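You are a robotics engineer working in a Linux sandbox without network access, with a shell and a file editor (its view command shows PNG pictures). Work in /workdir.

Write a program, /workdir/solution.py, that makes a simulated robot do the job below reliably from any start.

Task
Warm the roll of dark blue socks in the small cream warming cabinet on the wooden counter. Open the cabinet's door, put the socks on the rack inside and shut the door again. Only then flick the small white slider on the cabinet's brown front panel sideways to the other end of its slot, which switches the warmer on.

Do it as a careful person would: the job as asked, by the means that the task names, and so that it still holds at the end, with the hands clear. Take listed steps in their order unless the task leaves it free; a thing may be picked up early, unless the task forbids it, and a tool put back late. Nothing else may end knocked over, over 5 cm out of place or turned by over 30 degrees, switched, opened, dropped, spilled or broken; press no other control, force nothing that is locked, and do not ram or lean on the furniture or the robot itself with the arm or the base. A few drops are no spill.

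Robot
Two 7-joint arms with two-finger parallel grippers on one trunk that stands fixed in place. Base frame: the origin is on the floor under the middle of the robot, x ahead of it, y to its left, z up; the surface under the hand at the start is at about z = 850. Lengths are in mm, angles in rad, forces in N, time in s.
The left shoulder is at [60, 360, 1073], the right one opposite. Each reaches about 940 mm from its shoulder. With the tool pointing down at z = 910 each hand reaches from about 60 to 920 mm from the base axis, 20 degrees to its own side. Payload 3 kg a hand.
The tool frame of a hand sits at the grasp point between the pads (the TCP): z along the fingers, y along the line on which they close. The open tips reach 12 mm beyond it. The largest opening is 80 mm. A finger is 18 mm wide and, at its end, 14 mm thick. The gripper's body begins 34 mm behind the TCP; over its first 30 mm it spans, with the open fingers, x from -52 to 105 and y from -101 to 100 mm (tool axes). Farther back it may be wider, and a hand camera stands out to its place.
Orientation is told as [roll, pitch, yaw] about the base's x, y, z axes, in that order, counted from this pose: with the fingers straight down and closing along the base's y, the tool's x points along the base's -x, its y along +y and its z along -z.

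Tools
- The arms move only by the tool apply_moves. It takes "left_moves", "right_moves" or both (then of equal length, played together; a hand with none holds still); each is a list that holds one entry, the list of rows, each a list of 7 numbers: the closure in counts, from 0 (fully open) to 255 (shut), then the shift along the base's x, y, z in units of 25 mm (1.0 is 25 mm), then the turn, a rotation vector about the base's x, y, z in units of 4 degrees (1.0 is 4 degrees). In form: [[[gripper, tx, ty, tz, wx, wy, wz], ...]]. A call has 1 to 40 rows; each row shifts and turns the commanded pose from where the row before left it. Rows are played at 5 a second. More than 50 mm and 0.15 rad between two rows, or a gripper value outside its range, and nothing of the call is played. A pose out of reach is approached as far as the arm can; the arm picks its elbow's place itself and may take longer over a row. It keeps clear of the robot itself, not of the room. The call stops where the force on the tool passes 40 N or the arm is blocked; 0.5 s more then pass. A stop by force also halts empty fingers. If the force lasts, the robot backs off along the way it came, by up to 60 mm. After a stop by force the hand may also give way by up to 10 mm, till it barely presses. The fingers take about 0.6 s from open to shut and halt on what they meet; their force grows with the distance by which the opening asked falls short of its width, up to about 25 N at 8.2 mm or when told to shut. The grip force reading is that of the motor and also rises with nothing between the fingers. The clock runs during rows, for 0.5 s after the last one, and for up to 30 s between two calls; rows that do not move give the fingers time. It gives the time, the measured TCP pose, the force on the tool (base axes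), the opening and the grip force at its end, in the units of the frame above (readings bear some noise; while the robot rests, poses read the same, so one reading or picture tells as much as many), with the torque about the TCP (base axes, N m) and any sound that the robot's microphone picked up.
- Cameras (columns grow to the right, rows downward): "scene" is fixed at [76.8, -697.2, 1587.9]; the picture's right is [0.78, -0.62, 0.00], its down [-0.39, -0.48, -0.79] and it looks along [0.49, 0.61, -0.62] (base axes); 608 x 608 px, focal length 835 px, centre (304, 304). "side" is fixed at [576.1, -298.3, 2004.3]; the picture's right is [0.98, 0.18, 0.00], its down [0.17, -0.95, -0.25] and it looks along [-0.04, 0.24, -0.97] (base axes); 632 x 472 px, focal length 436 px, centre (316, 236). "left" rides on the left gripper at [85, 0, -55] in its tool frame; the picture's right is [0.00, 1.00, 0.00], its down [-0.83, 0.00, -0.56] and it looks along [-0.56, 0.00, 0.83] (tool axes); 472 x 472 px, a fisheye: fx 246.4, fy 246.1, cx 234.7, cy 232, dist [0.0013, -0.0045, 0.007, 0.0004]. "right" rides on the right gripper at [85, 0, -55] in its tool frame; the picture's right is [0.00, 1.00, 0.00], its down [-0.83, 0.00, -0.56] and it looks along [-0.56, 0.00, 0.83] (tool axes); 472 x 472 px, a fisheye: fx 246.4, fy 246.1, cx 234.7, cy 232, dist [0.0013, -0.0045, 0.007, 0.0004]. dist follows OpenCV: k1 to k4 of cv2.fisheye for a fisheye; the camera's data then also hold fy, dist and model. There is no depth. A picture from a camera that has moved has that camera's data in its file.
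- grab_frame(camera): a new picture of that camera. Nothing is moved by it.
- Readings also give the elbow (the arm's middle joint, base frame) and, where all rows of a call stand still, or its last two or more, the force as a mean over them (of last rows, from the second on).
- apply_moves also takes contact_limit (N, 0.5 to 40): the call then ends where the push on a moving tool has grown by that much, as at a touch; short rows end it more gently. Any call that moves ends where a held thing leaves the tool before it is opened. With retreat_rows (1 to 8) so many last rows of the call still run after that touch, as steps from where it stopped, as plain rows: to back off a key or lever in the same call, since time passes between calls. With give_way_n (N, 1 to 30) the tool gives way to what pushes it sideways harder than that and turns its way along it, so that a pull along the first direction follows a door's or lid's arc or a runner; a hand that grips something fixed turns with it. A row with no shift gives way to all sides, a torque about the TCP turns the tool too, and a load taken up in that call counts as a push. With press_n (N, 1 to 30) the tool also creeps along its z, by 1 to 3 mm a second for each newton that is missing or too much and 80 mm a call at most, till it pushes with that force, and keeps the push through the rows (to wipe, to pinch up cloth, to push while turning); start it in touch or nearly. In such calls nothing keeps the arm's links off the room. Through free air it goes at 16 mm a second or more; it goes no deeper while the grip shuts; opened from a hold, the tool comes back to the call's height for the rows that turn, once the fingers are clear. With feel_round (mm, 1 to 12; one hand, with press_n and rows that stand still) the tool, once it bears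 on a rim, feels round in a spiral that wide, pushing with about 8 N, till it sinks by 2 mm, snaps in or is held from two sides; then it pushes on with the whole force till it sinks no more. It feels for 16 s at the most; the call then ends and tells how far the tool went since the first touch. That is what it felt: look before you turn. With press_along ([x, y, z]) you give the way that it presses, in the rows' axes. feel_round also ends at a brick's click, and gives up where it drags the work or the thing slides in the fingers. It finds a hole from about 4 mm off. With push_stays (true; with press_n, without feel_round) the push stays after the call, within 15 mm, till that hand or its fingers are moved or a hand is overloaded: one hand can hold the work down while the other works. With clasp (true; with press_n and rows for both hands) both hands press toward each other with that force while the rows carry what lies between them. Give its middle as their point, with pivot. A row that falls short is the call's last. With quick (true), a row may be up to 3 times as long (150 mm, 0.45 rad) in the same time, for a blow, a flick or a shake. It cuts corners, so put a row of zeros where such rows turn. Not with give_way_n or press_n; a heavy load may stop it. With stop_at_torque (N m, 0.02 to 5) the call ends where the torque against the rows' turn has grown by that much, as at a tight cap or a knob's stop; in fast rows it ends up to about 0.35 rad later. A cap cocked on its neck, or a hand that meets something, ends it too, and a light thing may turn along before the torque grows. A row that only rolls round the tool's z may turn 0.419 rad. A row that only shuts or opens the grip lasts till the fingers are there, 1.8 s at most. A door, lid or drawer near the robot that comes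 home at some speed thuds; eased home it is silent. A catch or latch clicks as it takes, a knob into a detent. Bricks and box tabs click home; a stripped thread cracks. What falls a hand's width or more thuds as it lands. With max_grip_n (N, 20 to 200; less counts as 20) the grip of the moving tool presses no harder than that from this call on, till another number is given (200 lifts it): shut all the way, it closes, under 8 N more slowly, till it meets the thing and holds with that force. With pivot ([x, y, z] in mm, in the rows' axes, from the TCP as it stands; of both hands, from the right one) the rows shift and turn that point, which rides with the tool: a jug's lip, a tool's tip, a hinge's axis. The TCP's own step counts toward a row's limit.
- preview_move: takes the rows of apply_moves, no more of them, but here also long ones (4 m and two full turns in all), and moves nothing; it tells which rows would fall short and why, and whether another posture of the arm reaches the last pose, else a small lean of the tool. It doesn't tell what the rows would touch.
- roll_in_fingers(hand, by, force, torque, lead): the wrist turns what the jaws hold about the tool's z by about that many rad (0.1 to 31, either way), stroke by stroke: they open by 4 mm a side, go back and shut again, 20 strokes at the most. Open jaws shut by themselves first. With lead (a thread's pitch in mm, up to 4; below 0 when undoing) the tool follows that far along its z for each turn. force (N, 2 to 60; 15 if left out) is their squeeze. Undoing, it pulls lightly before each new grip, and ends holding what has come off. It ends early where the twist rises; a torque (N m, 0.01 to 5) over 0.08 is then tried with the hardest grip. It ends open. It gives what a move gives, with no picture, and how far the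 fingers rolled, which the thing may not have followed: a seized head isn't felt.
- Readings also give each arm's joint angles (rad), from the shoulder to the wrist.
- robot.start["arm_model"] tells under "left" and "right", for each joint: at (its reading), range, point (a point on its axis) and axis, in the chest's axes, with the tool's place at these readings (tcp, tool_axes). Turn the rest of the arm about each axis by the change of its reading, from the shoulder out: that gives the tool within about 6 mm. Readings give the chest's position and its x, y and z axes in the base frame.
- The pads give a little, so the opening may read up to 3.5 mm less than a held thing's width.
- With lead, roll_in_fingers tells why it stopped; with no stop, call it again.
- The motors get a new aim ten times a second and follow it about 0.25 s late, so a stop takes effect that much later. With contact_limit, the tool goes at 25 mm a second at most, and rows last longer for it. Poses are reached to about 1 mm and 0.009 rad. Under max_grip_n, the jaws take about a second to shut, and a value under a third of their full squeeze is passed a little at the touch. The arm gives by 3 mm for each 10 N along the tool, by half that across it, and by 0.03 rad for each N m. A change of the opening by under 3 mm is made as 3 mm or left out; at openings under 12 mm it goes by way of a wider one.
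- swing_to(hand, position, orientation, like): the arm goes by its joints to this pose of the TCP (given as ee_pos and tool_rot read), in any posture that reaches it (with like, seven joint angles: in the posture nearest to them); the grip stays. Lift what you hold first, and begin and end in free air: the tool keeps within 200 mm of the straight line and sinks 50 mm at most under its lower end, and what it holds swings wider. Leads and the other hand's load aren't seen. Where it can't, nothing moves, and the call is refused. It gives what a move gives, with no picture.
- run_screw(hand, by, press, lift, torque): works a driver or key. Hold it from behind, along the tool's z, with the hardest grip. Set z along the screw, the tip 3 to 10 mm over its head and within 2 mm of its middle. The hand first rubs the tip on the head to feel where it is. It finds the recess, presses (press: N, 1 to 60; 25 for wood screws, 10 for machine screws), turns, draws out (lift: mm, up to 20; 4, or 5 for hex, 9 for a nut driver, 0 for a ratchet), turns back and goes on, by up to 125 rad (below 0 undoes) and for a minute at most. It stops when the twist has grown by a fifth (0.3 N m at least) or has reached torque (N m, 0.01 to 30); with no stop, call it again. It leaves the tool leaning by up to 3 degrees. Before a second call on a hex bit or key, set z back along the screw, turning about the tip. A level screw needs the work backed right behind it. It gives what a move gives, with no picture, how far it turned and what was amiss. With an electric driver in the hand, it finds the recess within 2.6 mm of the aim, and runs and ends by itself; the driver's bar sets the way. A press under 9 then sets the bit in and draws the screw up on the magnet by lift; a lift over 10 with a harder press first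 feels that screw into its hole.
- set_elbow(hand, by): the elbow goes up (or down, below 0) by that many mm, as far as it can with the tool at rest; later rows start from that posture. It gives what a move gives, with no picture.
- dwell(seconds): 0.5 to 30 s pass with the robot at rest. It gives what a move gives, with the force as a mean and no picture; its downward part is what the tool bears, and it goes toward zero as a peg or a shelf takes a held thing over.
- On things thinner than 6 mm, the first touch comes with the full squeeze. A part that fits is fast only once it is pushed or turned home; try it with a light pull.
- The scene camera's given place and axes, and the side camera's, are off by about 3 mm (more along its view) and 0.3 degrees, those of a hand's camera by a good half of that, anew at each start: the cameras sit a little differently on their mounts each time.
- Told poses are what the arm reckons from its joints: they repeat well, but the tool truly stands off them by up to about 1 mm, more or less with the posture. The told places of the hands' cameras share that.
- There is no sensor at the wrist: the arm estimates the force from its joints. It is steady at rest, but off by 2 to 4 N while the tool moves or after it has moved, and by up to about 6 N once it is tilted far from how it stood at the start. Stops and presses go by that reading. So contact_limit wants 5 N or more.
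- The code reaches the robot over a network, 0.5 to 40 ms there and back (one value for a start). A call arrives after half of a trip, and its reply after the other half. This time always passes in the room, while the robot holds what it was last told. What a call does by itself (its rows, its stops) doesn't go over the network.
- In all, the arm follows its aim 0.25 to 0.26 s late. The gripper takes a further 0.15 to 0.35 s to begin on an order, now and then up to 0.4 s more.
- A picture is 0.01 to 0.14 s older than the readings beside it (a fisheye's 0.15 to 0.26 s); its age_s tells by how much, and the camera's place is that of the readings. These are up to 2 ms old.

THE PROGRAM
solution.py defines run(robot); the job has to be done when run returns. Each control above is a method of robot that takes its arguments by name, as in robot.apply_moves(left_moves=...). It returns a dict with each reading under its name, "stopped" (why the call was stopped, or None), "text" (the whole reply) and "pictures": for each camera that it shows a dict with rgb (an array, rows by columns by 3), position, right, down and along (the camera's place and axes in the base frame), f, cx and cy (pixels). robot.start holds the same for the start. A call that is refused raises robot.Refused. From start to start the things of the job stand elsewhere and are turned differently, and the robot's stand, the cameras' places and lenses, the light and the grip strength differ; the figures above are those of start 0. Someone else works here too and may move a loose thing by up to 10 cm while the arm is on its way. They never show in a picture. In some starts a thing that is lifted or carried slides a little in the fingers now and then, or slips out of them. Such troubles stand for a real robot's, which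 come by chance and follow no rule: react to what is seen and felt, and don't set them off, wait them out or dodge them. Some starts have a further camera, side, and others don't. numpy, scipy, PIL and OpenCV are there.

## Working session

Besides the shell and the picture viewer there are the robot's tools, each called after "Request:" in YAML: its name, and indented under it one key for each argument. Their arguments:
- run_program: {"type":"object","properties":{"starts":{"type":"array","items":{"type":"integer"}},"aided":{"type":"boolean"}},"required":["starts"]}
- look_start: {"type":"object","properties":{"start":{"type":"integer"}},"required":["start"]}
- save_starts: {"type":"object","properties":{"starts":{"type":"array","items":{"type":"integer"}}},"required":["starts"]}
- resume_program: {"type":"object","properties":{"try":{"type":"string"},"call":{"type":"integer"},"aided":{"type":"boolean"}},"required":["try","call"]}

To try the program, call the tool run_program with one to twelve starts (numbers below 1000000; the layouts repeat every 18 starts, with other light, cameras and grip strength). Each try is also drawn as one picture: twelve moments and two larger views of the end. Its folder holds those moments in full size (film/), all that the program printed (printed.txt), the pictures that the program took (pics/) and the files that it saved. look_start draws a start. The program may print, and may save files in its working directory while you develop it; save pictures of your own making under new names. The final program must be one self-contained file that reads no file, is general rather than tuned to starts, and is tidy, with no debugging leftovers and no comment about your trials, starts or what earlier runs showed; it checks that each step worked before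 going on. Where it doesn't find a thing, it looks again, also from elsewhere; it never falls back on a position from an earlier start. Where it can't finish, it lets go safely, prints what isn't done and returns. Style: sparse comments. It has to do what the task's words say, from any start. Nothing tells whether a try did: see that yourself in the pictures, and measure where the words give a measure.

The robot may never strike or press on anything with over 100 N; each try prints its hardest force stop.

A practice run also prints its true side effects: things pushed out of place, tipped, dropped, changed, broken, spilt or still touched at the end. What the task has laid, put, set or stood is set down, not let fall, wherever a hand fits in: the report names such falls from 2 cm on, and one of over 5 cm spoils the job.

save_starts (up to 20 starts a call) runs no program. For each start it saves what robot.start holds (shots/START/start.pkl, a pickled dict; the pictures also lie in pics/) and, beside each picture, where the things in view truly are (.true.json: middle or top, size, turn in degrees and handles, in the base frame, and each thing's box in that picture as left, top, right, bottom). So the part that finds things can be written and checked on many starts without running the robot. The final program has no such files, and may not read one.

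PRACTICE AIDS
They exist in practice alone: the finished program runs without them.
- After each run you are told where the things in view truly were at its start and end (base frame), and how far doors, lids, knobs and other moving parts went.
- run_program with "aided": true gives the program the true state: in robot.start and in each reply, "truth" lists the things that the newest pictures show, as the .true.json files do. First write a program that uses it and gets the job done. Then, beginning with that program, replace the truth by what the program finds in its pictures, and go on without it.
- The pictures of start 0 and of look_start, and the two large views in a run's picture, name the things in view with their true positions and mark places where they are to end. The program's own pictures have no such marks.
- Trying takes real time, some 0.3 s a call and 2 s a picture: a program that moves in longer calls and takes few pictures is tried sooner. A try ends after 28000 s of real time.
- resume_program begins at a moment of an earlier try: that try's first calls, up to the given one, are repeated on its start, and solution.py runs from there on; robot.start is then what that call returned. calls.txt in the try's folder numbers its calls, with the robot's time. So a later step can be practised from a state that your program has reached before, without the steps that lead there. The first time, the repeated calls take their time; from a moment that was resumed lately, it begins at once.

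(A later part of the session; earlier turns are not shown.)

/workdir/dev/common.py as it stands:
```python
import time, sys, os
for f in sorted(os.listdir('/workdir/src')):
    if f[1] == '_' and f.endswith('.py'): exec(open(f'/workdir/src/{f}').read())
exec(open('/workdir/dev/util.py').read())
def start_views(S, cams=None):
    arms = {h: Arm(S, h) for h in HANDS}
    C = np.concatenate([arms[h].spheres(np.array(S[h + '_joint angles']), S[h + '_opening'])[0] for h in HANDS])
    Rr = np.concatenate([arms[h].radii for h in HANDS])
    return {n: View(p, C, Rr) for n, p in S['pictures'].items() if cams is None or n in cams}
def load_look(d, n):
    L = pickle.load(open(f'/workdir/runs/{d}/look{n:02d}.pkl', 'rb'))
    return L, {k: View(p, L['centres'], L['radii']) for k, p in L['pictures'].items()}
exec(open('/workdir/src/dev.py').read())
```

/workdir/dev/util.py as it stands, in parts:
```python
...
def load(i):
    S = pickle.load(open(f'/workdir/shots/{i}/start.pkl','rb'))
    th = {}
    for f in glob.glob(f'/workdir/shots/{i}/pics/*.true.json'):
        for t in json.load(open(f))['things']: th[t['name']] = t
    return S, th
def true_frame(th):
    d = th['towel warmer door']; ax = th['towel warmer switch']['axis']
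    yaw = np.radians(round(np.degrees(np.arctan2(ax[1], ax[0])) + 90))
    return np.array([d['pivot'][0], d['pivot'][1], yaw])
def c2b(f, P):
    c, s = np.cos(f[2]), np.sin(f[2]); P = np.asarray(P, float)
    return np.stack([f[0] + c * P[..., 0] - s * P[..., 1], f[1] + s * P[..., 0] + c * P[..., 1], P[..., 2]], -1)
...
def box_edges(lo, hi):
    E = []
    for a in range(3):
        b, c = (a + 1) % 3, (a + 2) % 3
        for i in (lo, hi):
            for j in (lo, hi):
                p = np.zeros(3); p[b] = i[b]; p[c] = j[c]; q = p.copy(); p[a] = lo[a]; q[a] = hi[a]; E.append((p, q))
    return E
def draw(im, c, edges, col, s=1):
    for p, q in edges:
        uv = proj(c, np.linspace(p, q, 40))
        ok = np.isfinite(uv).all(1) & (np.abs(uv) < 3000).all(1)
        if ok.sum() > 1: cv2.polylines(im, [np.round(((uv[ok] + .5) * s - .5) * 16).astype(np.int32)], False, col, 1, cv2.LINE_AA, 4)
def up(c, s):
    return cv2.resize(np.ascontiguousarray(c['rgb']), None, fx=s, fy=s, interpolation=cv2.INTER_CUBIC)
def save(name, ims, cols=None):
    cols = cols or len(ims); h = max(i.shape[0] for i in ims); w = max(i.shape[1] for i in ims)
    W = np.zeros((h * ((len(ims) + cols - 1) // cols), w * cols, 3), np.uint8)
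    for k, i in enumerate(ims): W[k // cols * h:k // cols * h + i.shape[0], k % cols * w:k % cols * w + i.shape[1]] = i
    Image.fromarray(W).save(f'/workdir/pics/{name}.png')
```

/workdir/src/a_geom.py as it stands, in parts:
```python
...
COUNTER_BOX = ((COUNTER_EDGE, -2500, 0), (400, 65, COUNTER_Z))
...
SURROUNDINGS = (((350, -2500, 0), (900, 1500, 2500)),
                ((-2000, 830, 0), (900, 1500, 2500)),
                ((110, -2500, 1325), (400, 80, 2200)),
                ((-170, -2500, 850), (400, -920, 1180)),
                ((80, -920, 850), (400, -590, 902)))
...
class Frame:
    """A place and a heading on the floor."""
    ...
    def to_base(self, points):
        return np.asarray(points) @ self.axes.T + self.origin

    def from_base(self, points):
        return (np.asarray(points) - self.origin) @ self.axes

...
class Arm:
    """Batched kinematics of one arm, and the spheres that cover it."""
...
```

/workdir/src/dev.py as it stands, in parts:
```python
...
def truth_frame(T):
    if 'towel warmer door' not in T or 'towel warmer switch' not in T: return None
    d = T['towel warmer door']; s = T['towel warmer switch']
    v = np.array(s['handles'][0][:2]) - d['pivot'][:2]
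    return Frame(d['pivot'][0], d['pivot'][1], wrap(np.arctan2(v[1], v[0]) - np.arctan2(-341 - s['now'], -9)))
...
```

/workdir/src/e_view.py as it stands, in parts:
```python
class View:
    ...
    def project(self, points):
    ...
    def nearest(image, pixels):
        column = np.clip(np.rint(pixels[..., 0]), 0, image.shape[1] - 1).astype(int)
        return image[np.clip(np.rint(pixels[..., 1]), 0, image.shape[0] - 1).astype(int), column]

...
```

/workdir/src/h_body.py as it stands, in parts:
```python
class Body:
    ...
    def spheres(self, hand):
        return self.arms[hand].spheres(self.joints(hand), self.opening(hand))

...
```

View /workdir/runs/008_start4/film.png

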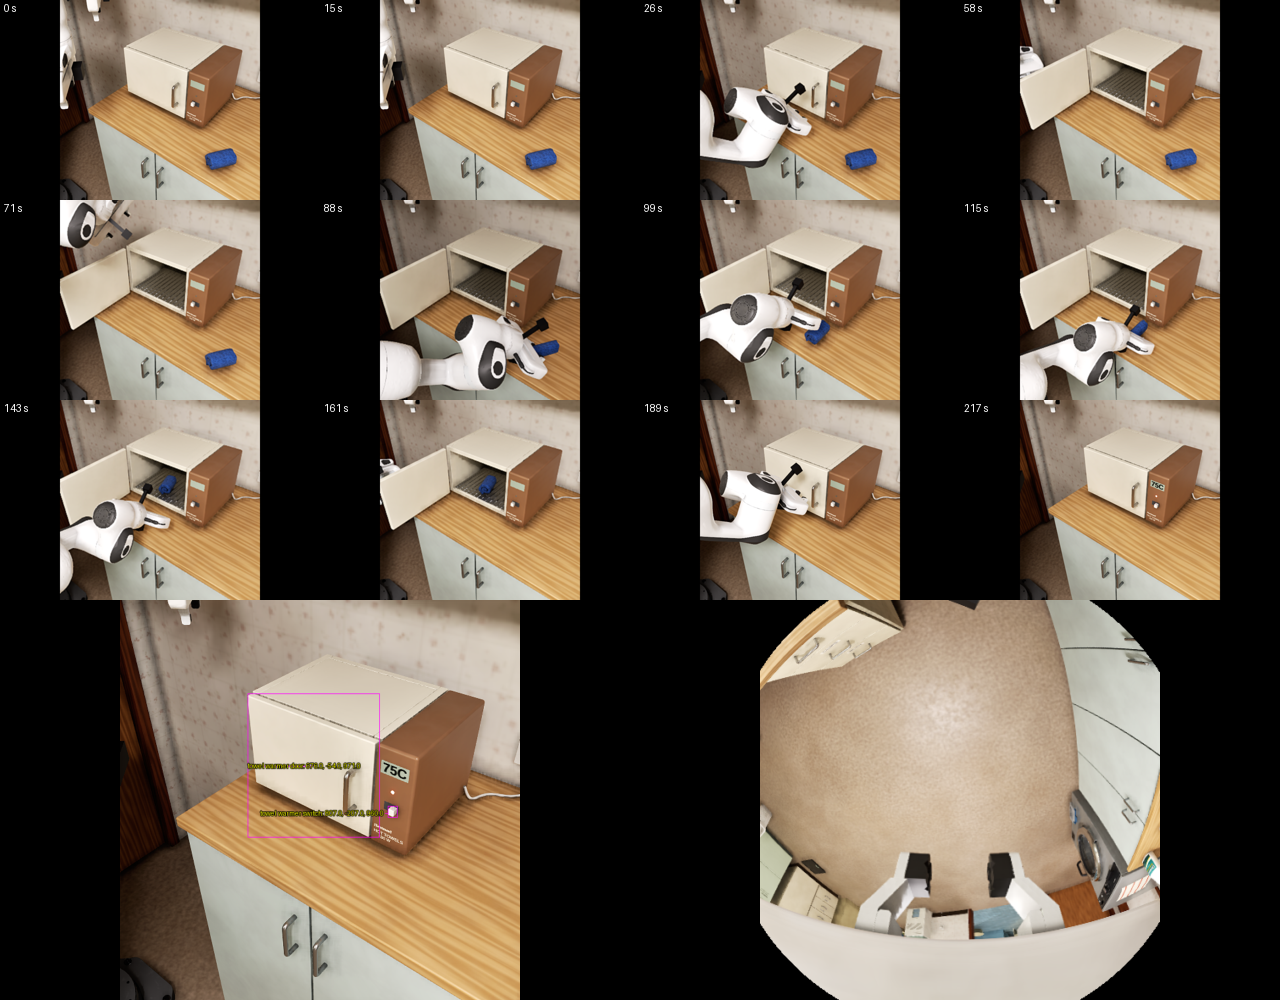

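```bash
cd /workdir && ls -la --time-style=full-iso runs | tail -8; sed -n 8,40p runs/008_start4/printed.txt | cut -c1-100; cat > dev/t13.py <<'EOF'
exec(open('/workdir/dev/common.py').read())
# which start pictures see a cabinet-frame point
P=np.array([float(x) for x in sys.argv[1].split(',')]); hits=[]
for i in range(54):
    S,th=load(i); cab=Frame(*true_frame(th))
    for n,v in start_views(S).items():
        p=cab.to_base(P); px=v.project(p)
        if (p-v.eye)@v.axes[2]>100 and v.nearest(v.free,px): hits.append((i,n,px.round(),cab.from_base(v.eye).round()))
for h in hits: print(h)
EOF
OMP_NUM_THREADS=1 python3 dev/t13.py 150,200,1400
```

```text
drwxr-xr-x  4 agent agent 4096 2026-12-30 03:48:44.596357250 +0000 004_start0
drwxr-xr-x  4 agent agent 4096 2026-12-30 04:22:47.680265497 +0000 007_start0
drwxr-xr-x  4 agent agent 4096 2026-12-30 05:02:40.096158056 +0000 008_start1
drwxr-xr-x  4 agent agent 4096 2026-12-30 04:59:12.740167369 +0000 008_start2
drwxr-xr-x  4 agent agent 4096 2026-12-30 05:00:28.252163977 +0000 008_start3
drwxr-xr-x  4 agent agent 4096 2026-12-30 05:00:54.856162783 +0000 008_start4
drwxr-xr-x  4 agent agent 4096 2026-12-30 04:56:23.336174976 +0000 008_start5
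drwxr-xr-x  4 agent agent 4096 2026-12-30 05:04:06.600154172 +0000 008_start6
  l swing 0.19 t 5.7 [473.0, 213.0, 1214.6] F [0.6, 1.4, 0.1] op 79.9 0.2  door 0.0 sw 0.0 socks [85
ROUTE left 28 2
  l swing 0.16 t 6.6 [468.4, 219.9, 1210.9] F [0.8, 0.1, 0.0] op 79.9 0.0  door 0.0 sw 0.0 socks [85
ROUTE left 18 2
  l swing 0.15 t 7.4 [466.8, 222.4, 1209.4] F [1.1, -1.0, -0.2] op 79.9 0.1  door 0.0 sw 0.0 socks [
ROUTE left 42 2
  l swing 0.53 t 8.3 [466.3, 226.7, 1206.9] F [1.9, -0.1, 0.4] op 79.9 0.1  door 0.0 sw 0.0 socks [8
ROUTE left 28 2
  l swing 0.52 t 10.0 [463.1, 223.9, 1195.5] F [1.4, -0.6, 0.6] op 79.9 0.0  door 0.0 sw 0.0 socks [
ROUTE left 18 2
  l swing 0.49 t 11.0 [467.0, 241.1, 1196.0] F [0.5, -0.4, 0.1] op 79.9 0.1  door 0.0 sw 0.0 socks [
ROUTE left 42 2
  l swing 0.49 t 11.9 [460.3, 247.3, 1193.1] F [1.4, -0.3, 0.0] op 79.9 0.1  door 0.0 sw 0.0 socks [
ROUTE left 28 2
  l swing 0.49 t 12.7 [459.0, 249.0, 1192.2] F [1.1, -0.4, 0.1] op 79.9 0.0  door 0.0 sw 0.0 socks [
ROUTE left 18 2
  l swing 0.48 t 13.6 [453.4, 254.2, 1189.8] F [1.5, -1.4, -0.3] op 79.9 0.0  door 0.0 sw 0.0 socks 
LOOK 1 () 14.6
DOOR 0.0
FIT refit [560.8  47.1] 45.12 door 0.0 251 0.87 err [-1.5 -2. ] 0.15 door 0.0
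PLAN handle ('right', (-10, -20, 60, True), np.float64(1.0), array([-1.03,  0.89,  1.22,  1.98, -2.4
REST left [140. 139. -62. 129. 116.  78. 119.  39. 117.]
  r play3 t 19.4 [418.8, -319.2, 1134.4] F [0.8, 0.1, -0.6] op 33.5 0.0  door 0.0 sw 0.0 socks [852.
ROUTE right 42 3
  r swing 0.02 t 20.9 [515.6, -378.5, 1095.0] F [-0.3, 0.7, 0.2] op 33.5 0.2  door 0.0 sw 0.0 socks 
  r swing 0.07 t 22.2 [604.6, -379.1, 1037.9] F [1.4, -0.1, -1.8] op 33.5 0.1  door 0.0 sw 0.0 socks
  r swing 0.05 t 23.6 [661.9, -331.1, 968.9] F [0.3, 1.1, -2.3] op 33.5 0.1  door 0.0 sw 0.0 socks [
  r swing 0.05 t 24.9 [677.5, -267.4, 933.0] F [0.5, 2.2, -2.7] op 33.5 0.0  door 0.0 sw 0.0 socks [
  r swing 0.02 t 26.3 [670.5, -235.9, 951.3] F [-0.3, 1.4, -2.3] op 33.5 0.0  door 0.0 sw 0.0 socks 
  r swing 0.03 t 27.2 [683.6, -198.8, 1003.4] F [1.0, 2.6, -2.0] op 33.5 0.1  door 0.0 sw 0.0 socks 
LOOK 2 ('right',) 28.2
FIT refit [562.7  50.7] 44.34 door 0.0 54 0.76 err [-1.3 -0.3] -0.63 door 0.0
FOLLOW 1.03
(3, 'scene', array([436.,  26.]), array([ -253., -1667.,  1900.]))
(21, 'scene', array([420.,  88.]), array([ -119., -2106.,  2150.]))
(36, 'side', array([352.,  10.]), array([ -663., -1590.,  2075.]))
(45, 'scene', array([433.,  28.]), array([ -333., -1522.,  2211.]))
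(45, 'side', array([331.,  70.]), array([ -762., -1407.,  1275.]))
```

```bash
cd /workdir && cat > dev/t14.py <<'EOF'
exec(open('/workdir/dev/common.py').read())
ims=[]
for a in sys.argv[1:]:
    i,n=a.split(':'); S,th=load(int(i)); f=true_frame(th); c=S['pictures'][n]; im=up(c,1.3)
    for b,col in zip(SURROUNDINGS+(COUNTER_BOX,),((255,0,0),(0,255,0),(0,255,255),(255,0,255),(255,255,0),(0,0,255))):
        draw(im,c,[(c2b(f,p),c2b(f,q)) for p,q in box_edges(np.array(b[0],float),np.array(b[1],float))],col,1.3)
    cv2.putText(im,a,(5,20),0,0.7,(255,255,0),2); ims.append(im)
save('ov',ims,3 if len(ims)>4 else 2)
EOF
python3 dev/t14.py 3:scene 21:scene 45:scene 45:side 36:side 4:side
```

```text
(no output)
```

View /workdir/pics/ov.png

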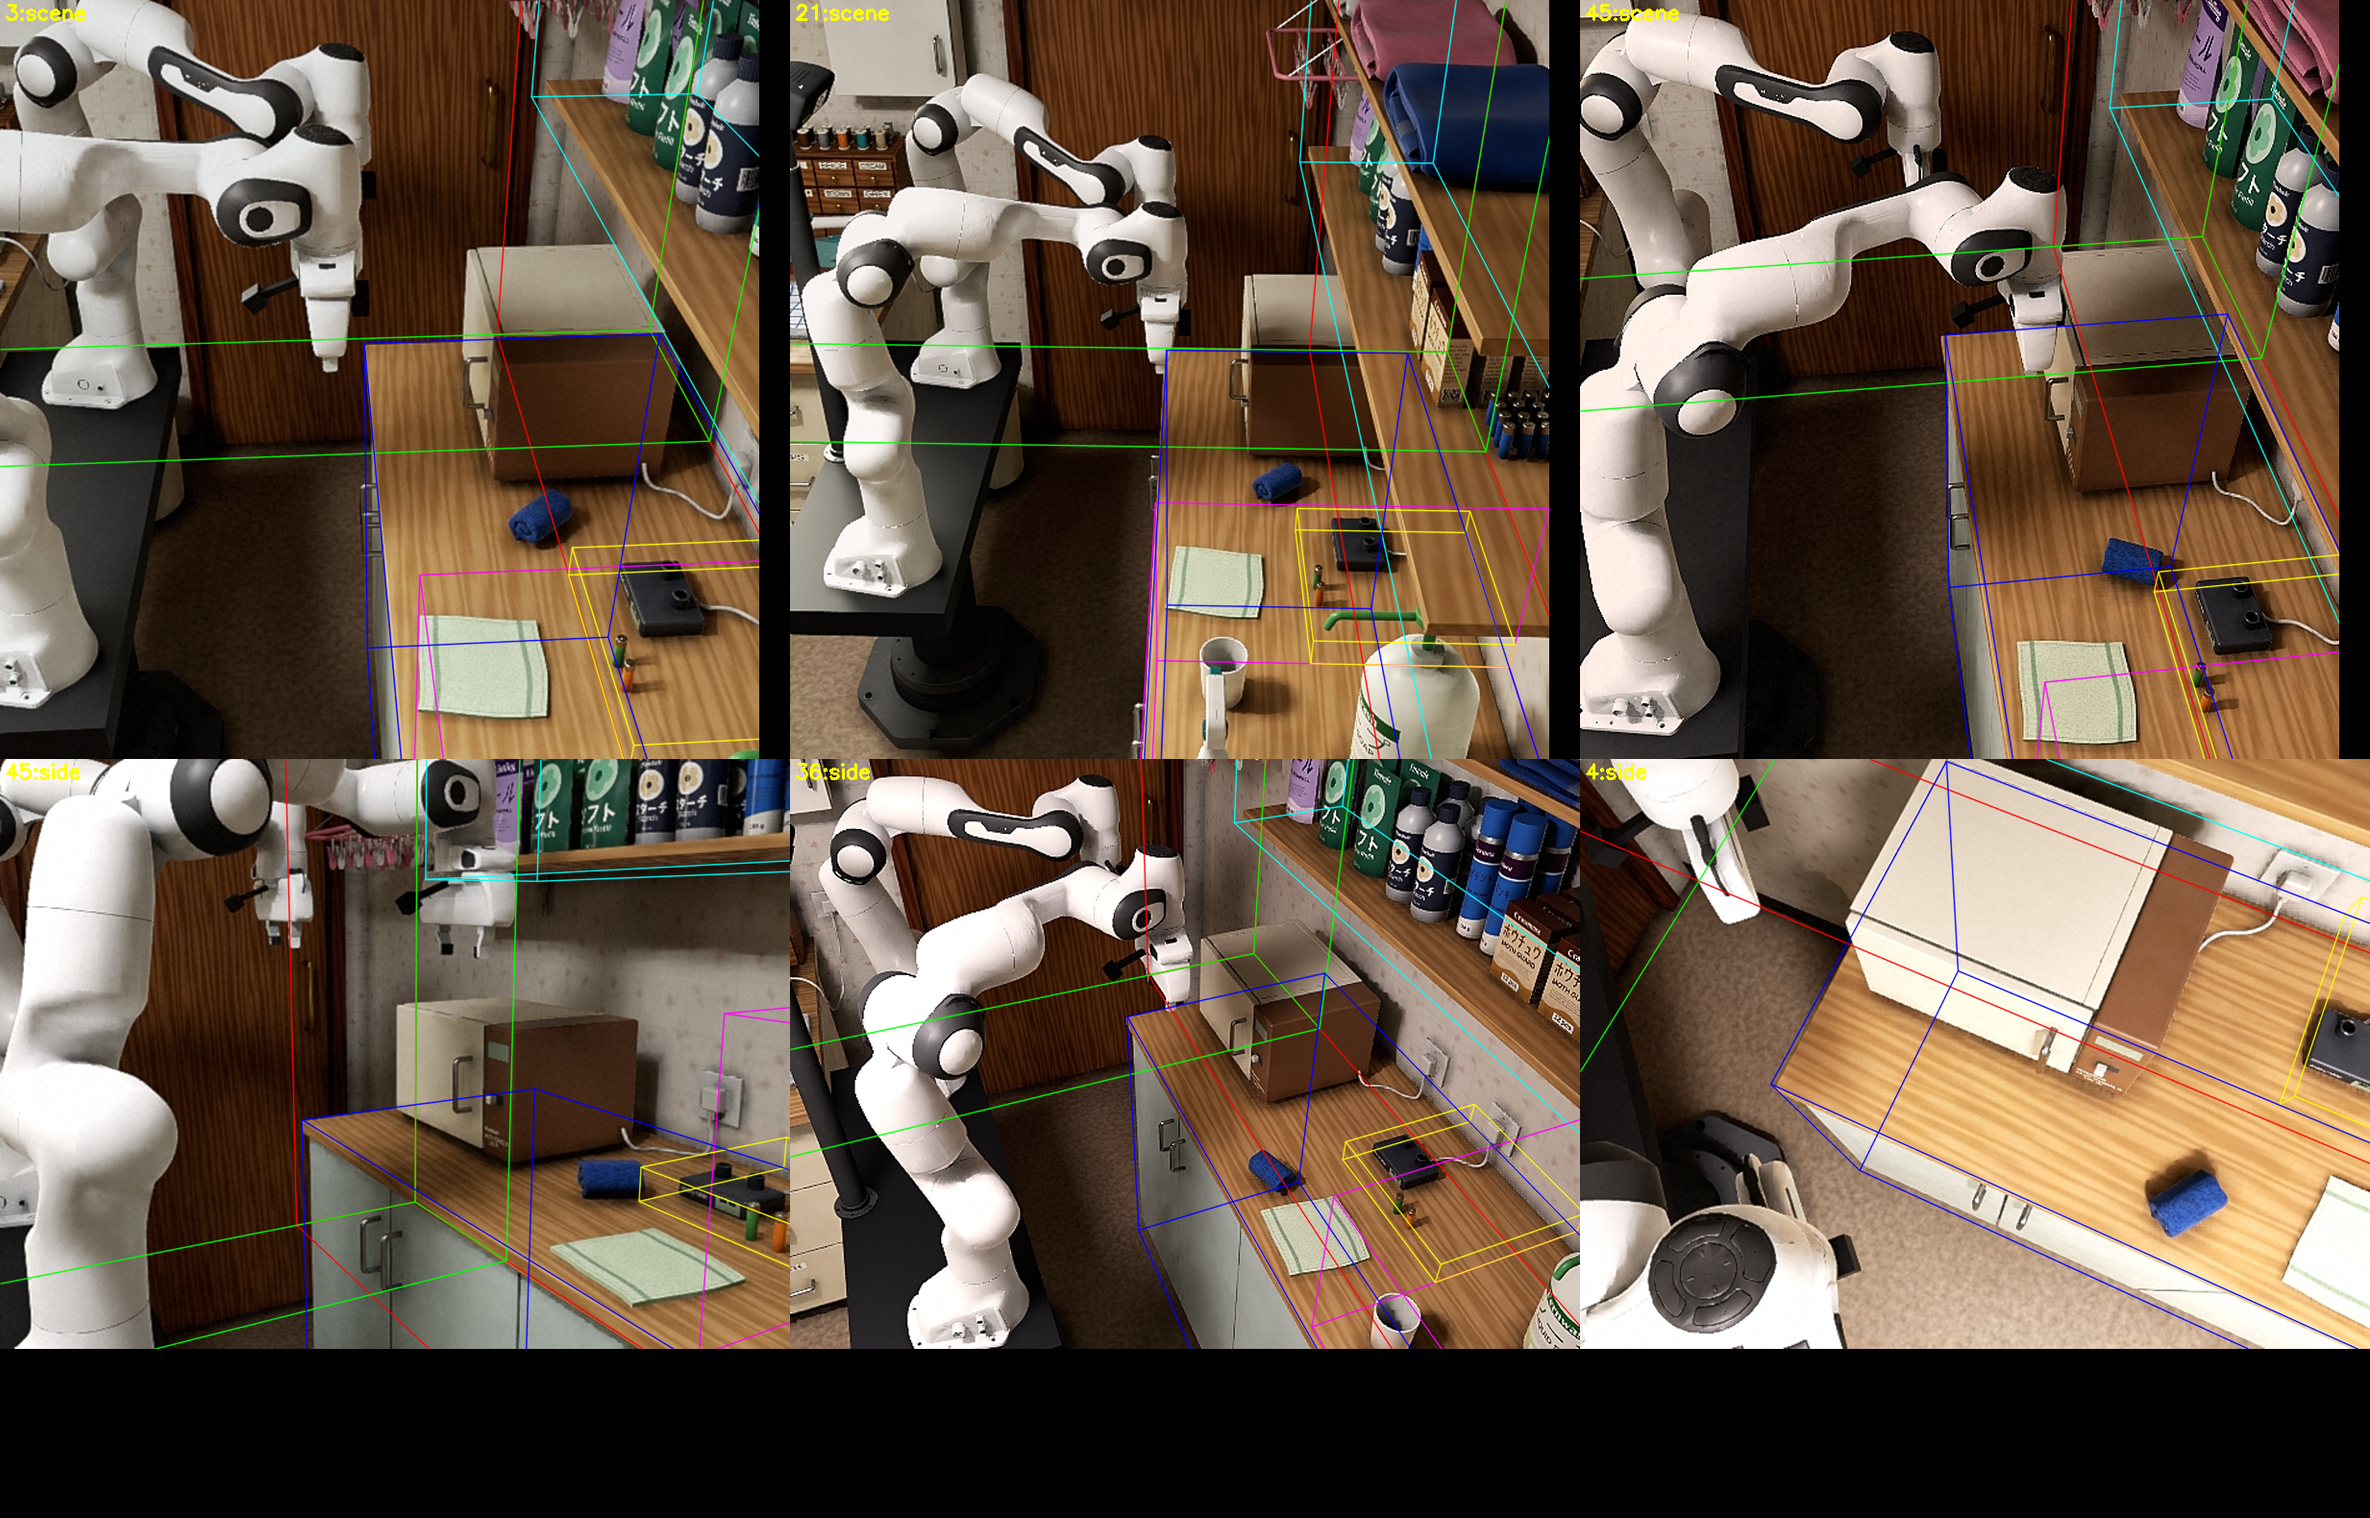

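```bash
cd /workdir && cat > dev/t15.py <<'EOF'
exec(open('/workdir/dev/common.py').read())
L,V=load_look('008_start4',1); cab=truth_frame(L['truth'])
n=len(L['radii'])//2
S,th=load(4); arm=Arm(S,'left')
for k in range(n):
    if arm.link_of[k] in (5,6): print(arm.link_of[k],cab.from_base(L['centres'][k]).round(),L['radii'][k])
print('start'); C=arm.spheres(np.array(S['left_joint angles']),80)[0]; print(S['left_ee_pos'])
for k in range(n):
    if arm.link_of[k]==6: print(arm.link_of[k],cab.from_base(C[k]).round(),L['radii'][k])
import collections
for i in range(54):
    S,th=load(i); f=Frame(*true_frame(th))
    for fn in glob.glob(f'/workdir/shots/{i}/pics/*.true.json'):
        for t in json.load(open(fn))['things']:
            if 'peg' in t['name'] or 'frame' in t['name'] or 'hang' in t['name']: print(i,t['name'],f.from_base(t.get('centre',t.get('top'))).round(),t.get('size'))
ims=[]
for a,(x0,y0,x1,y1) in (('21:scene',(360,0,480,120)),('45:side',(230,20,380,130)),('3:scene',(390,0,510,100))):
    i,nm=a.split(':'); S,th=load(int(i)); c=S['pictures'][nm]
    ims.append(cv2.resize(np.ascontiguousarray(c['rgb'][y0:y1,x0:x1]),None,fx=5,fy=5,interpolation=cv2.INTER_CUBIC))
save('ov',ims)
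EOF
python3 dev/t15.py | head -60
```

```text
5 [ -97.  490. 1446.] 56.0
5 [-103.  436. 1436.] 56.0
5 [-109.  382. 1425.] 56.0
5 [-102.  330. 1415.] 40.0
5 [ -84.  284. 1405.] 40.0
5 [ -10.  269. 1398.] 54.0
5 [ -49.  247. 1396.] 54.0
6 [  25.  288. 1399.] 52.0
6 [  43.  247. 1398.] 52.0
6 [  63.  207. 1436.] 50.0
6 [  64.  209. 1398.] 50.0
6 [  64.  211. 1361.] 50.0
start
[475.8, 94.8, 1205.3]
6 [ -45.  178. 1412.] 52.0
6 [ -39.  133. 1412.] 52.0
6 [ -29.   92. 1452.] 50.0
6 [ -29.   92. 1415.] 50.0
6 [ -29.   92. 1377.] 50.0
```

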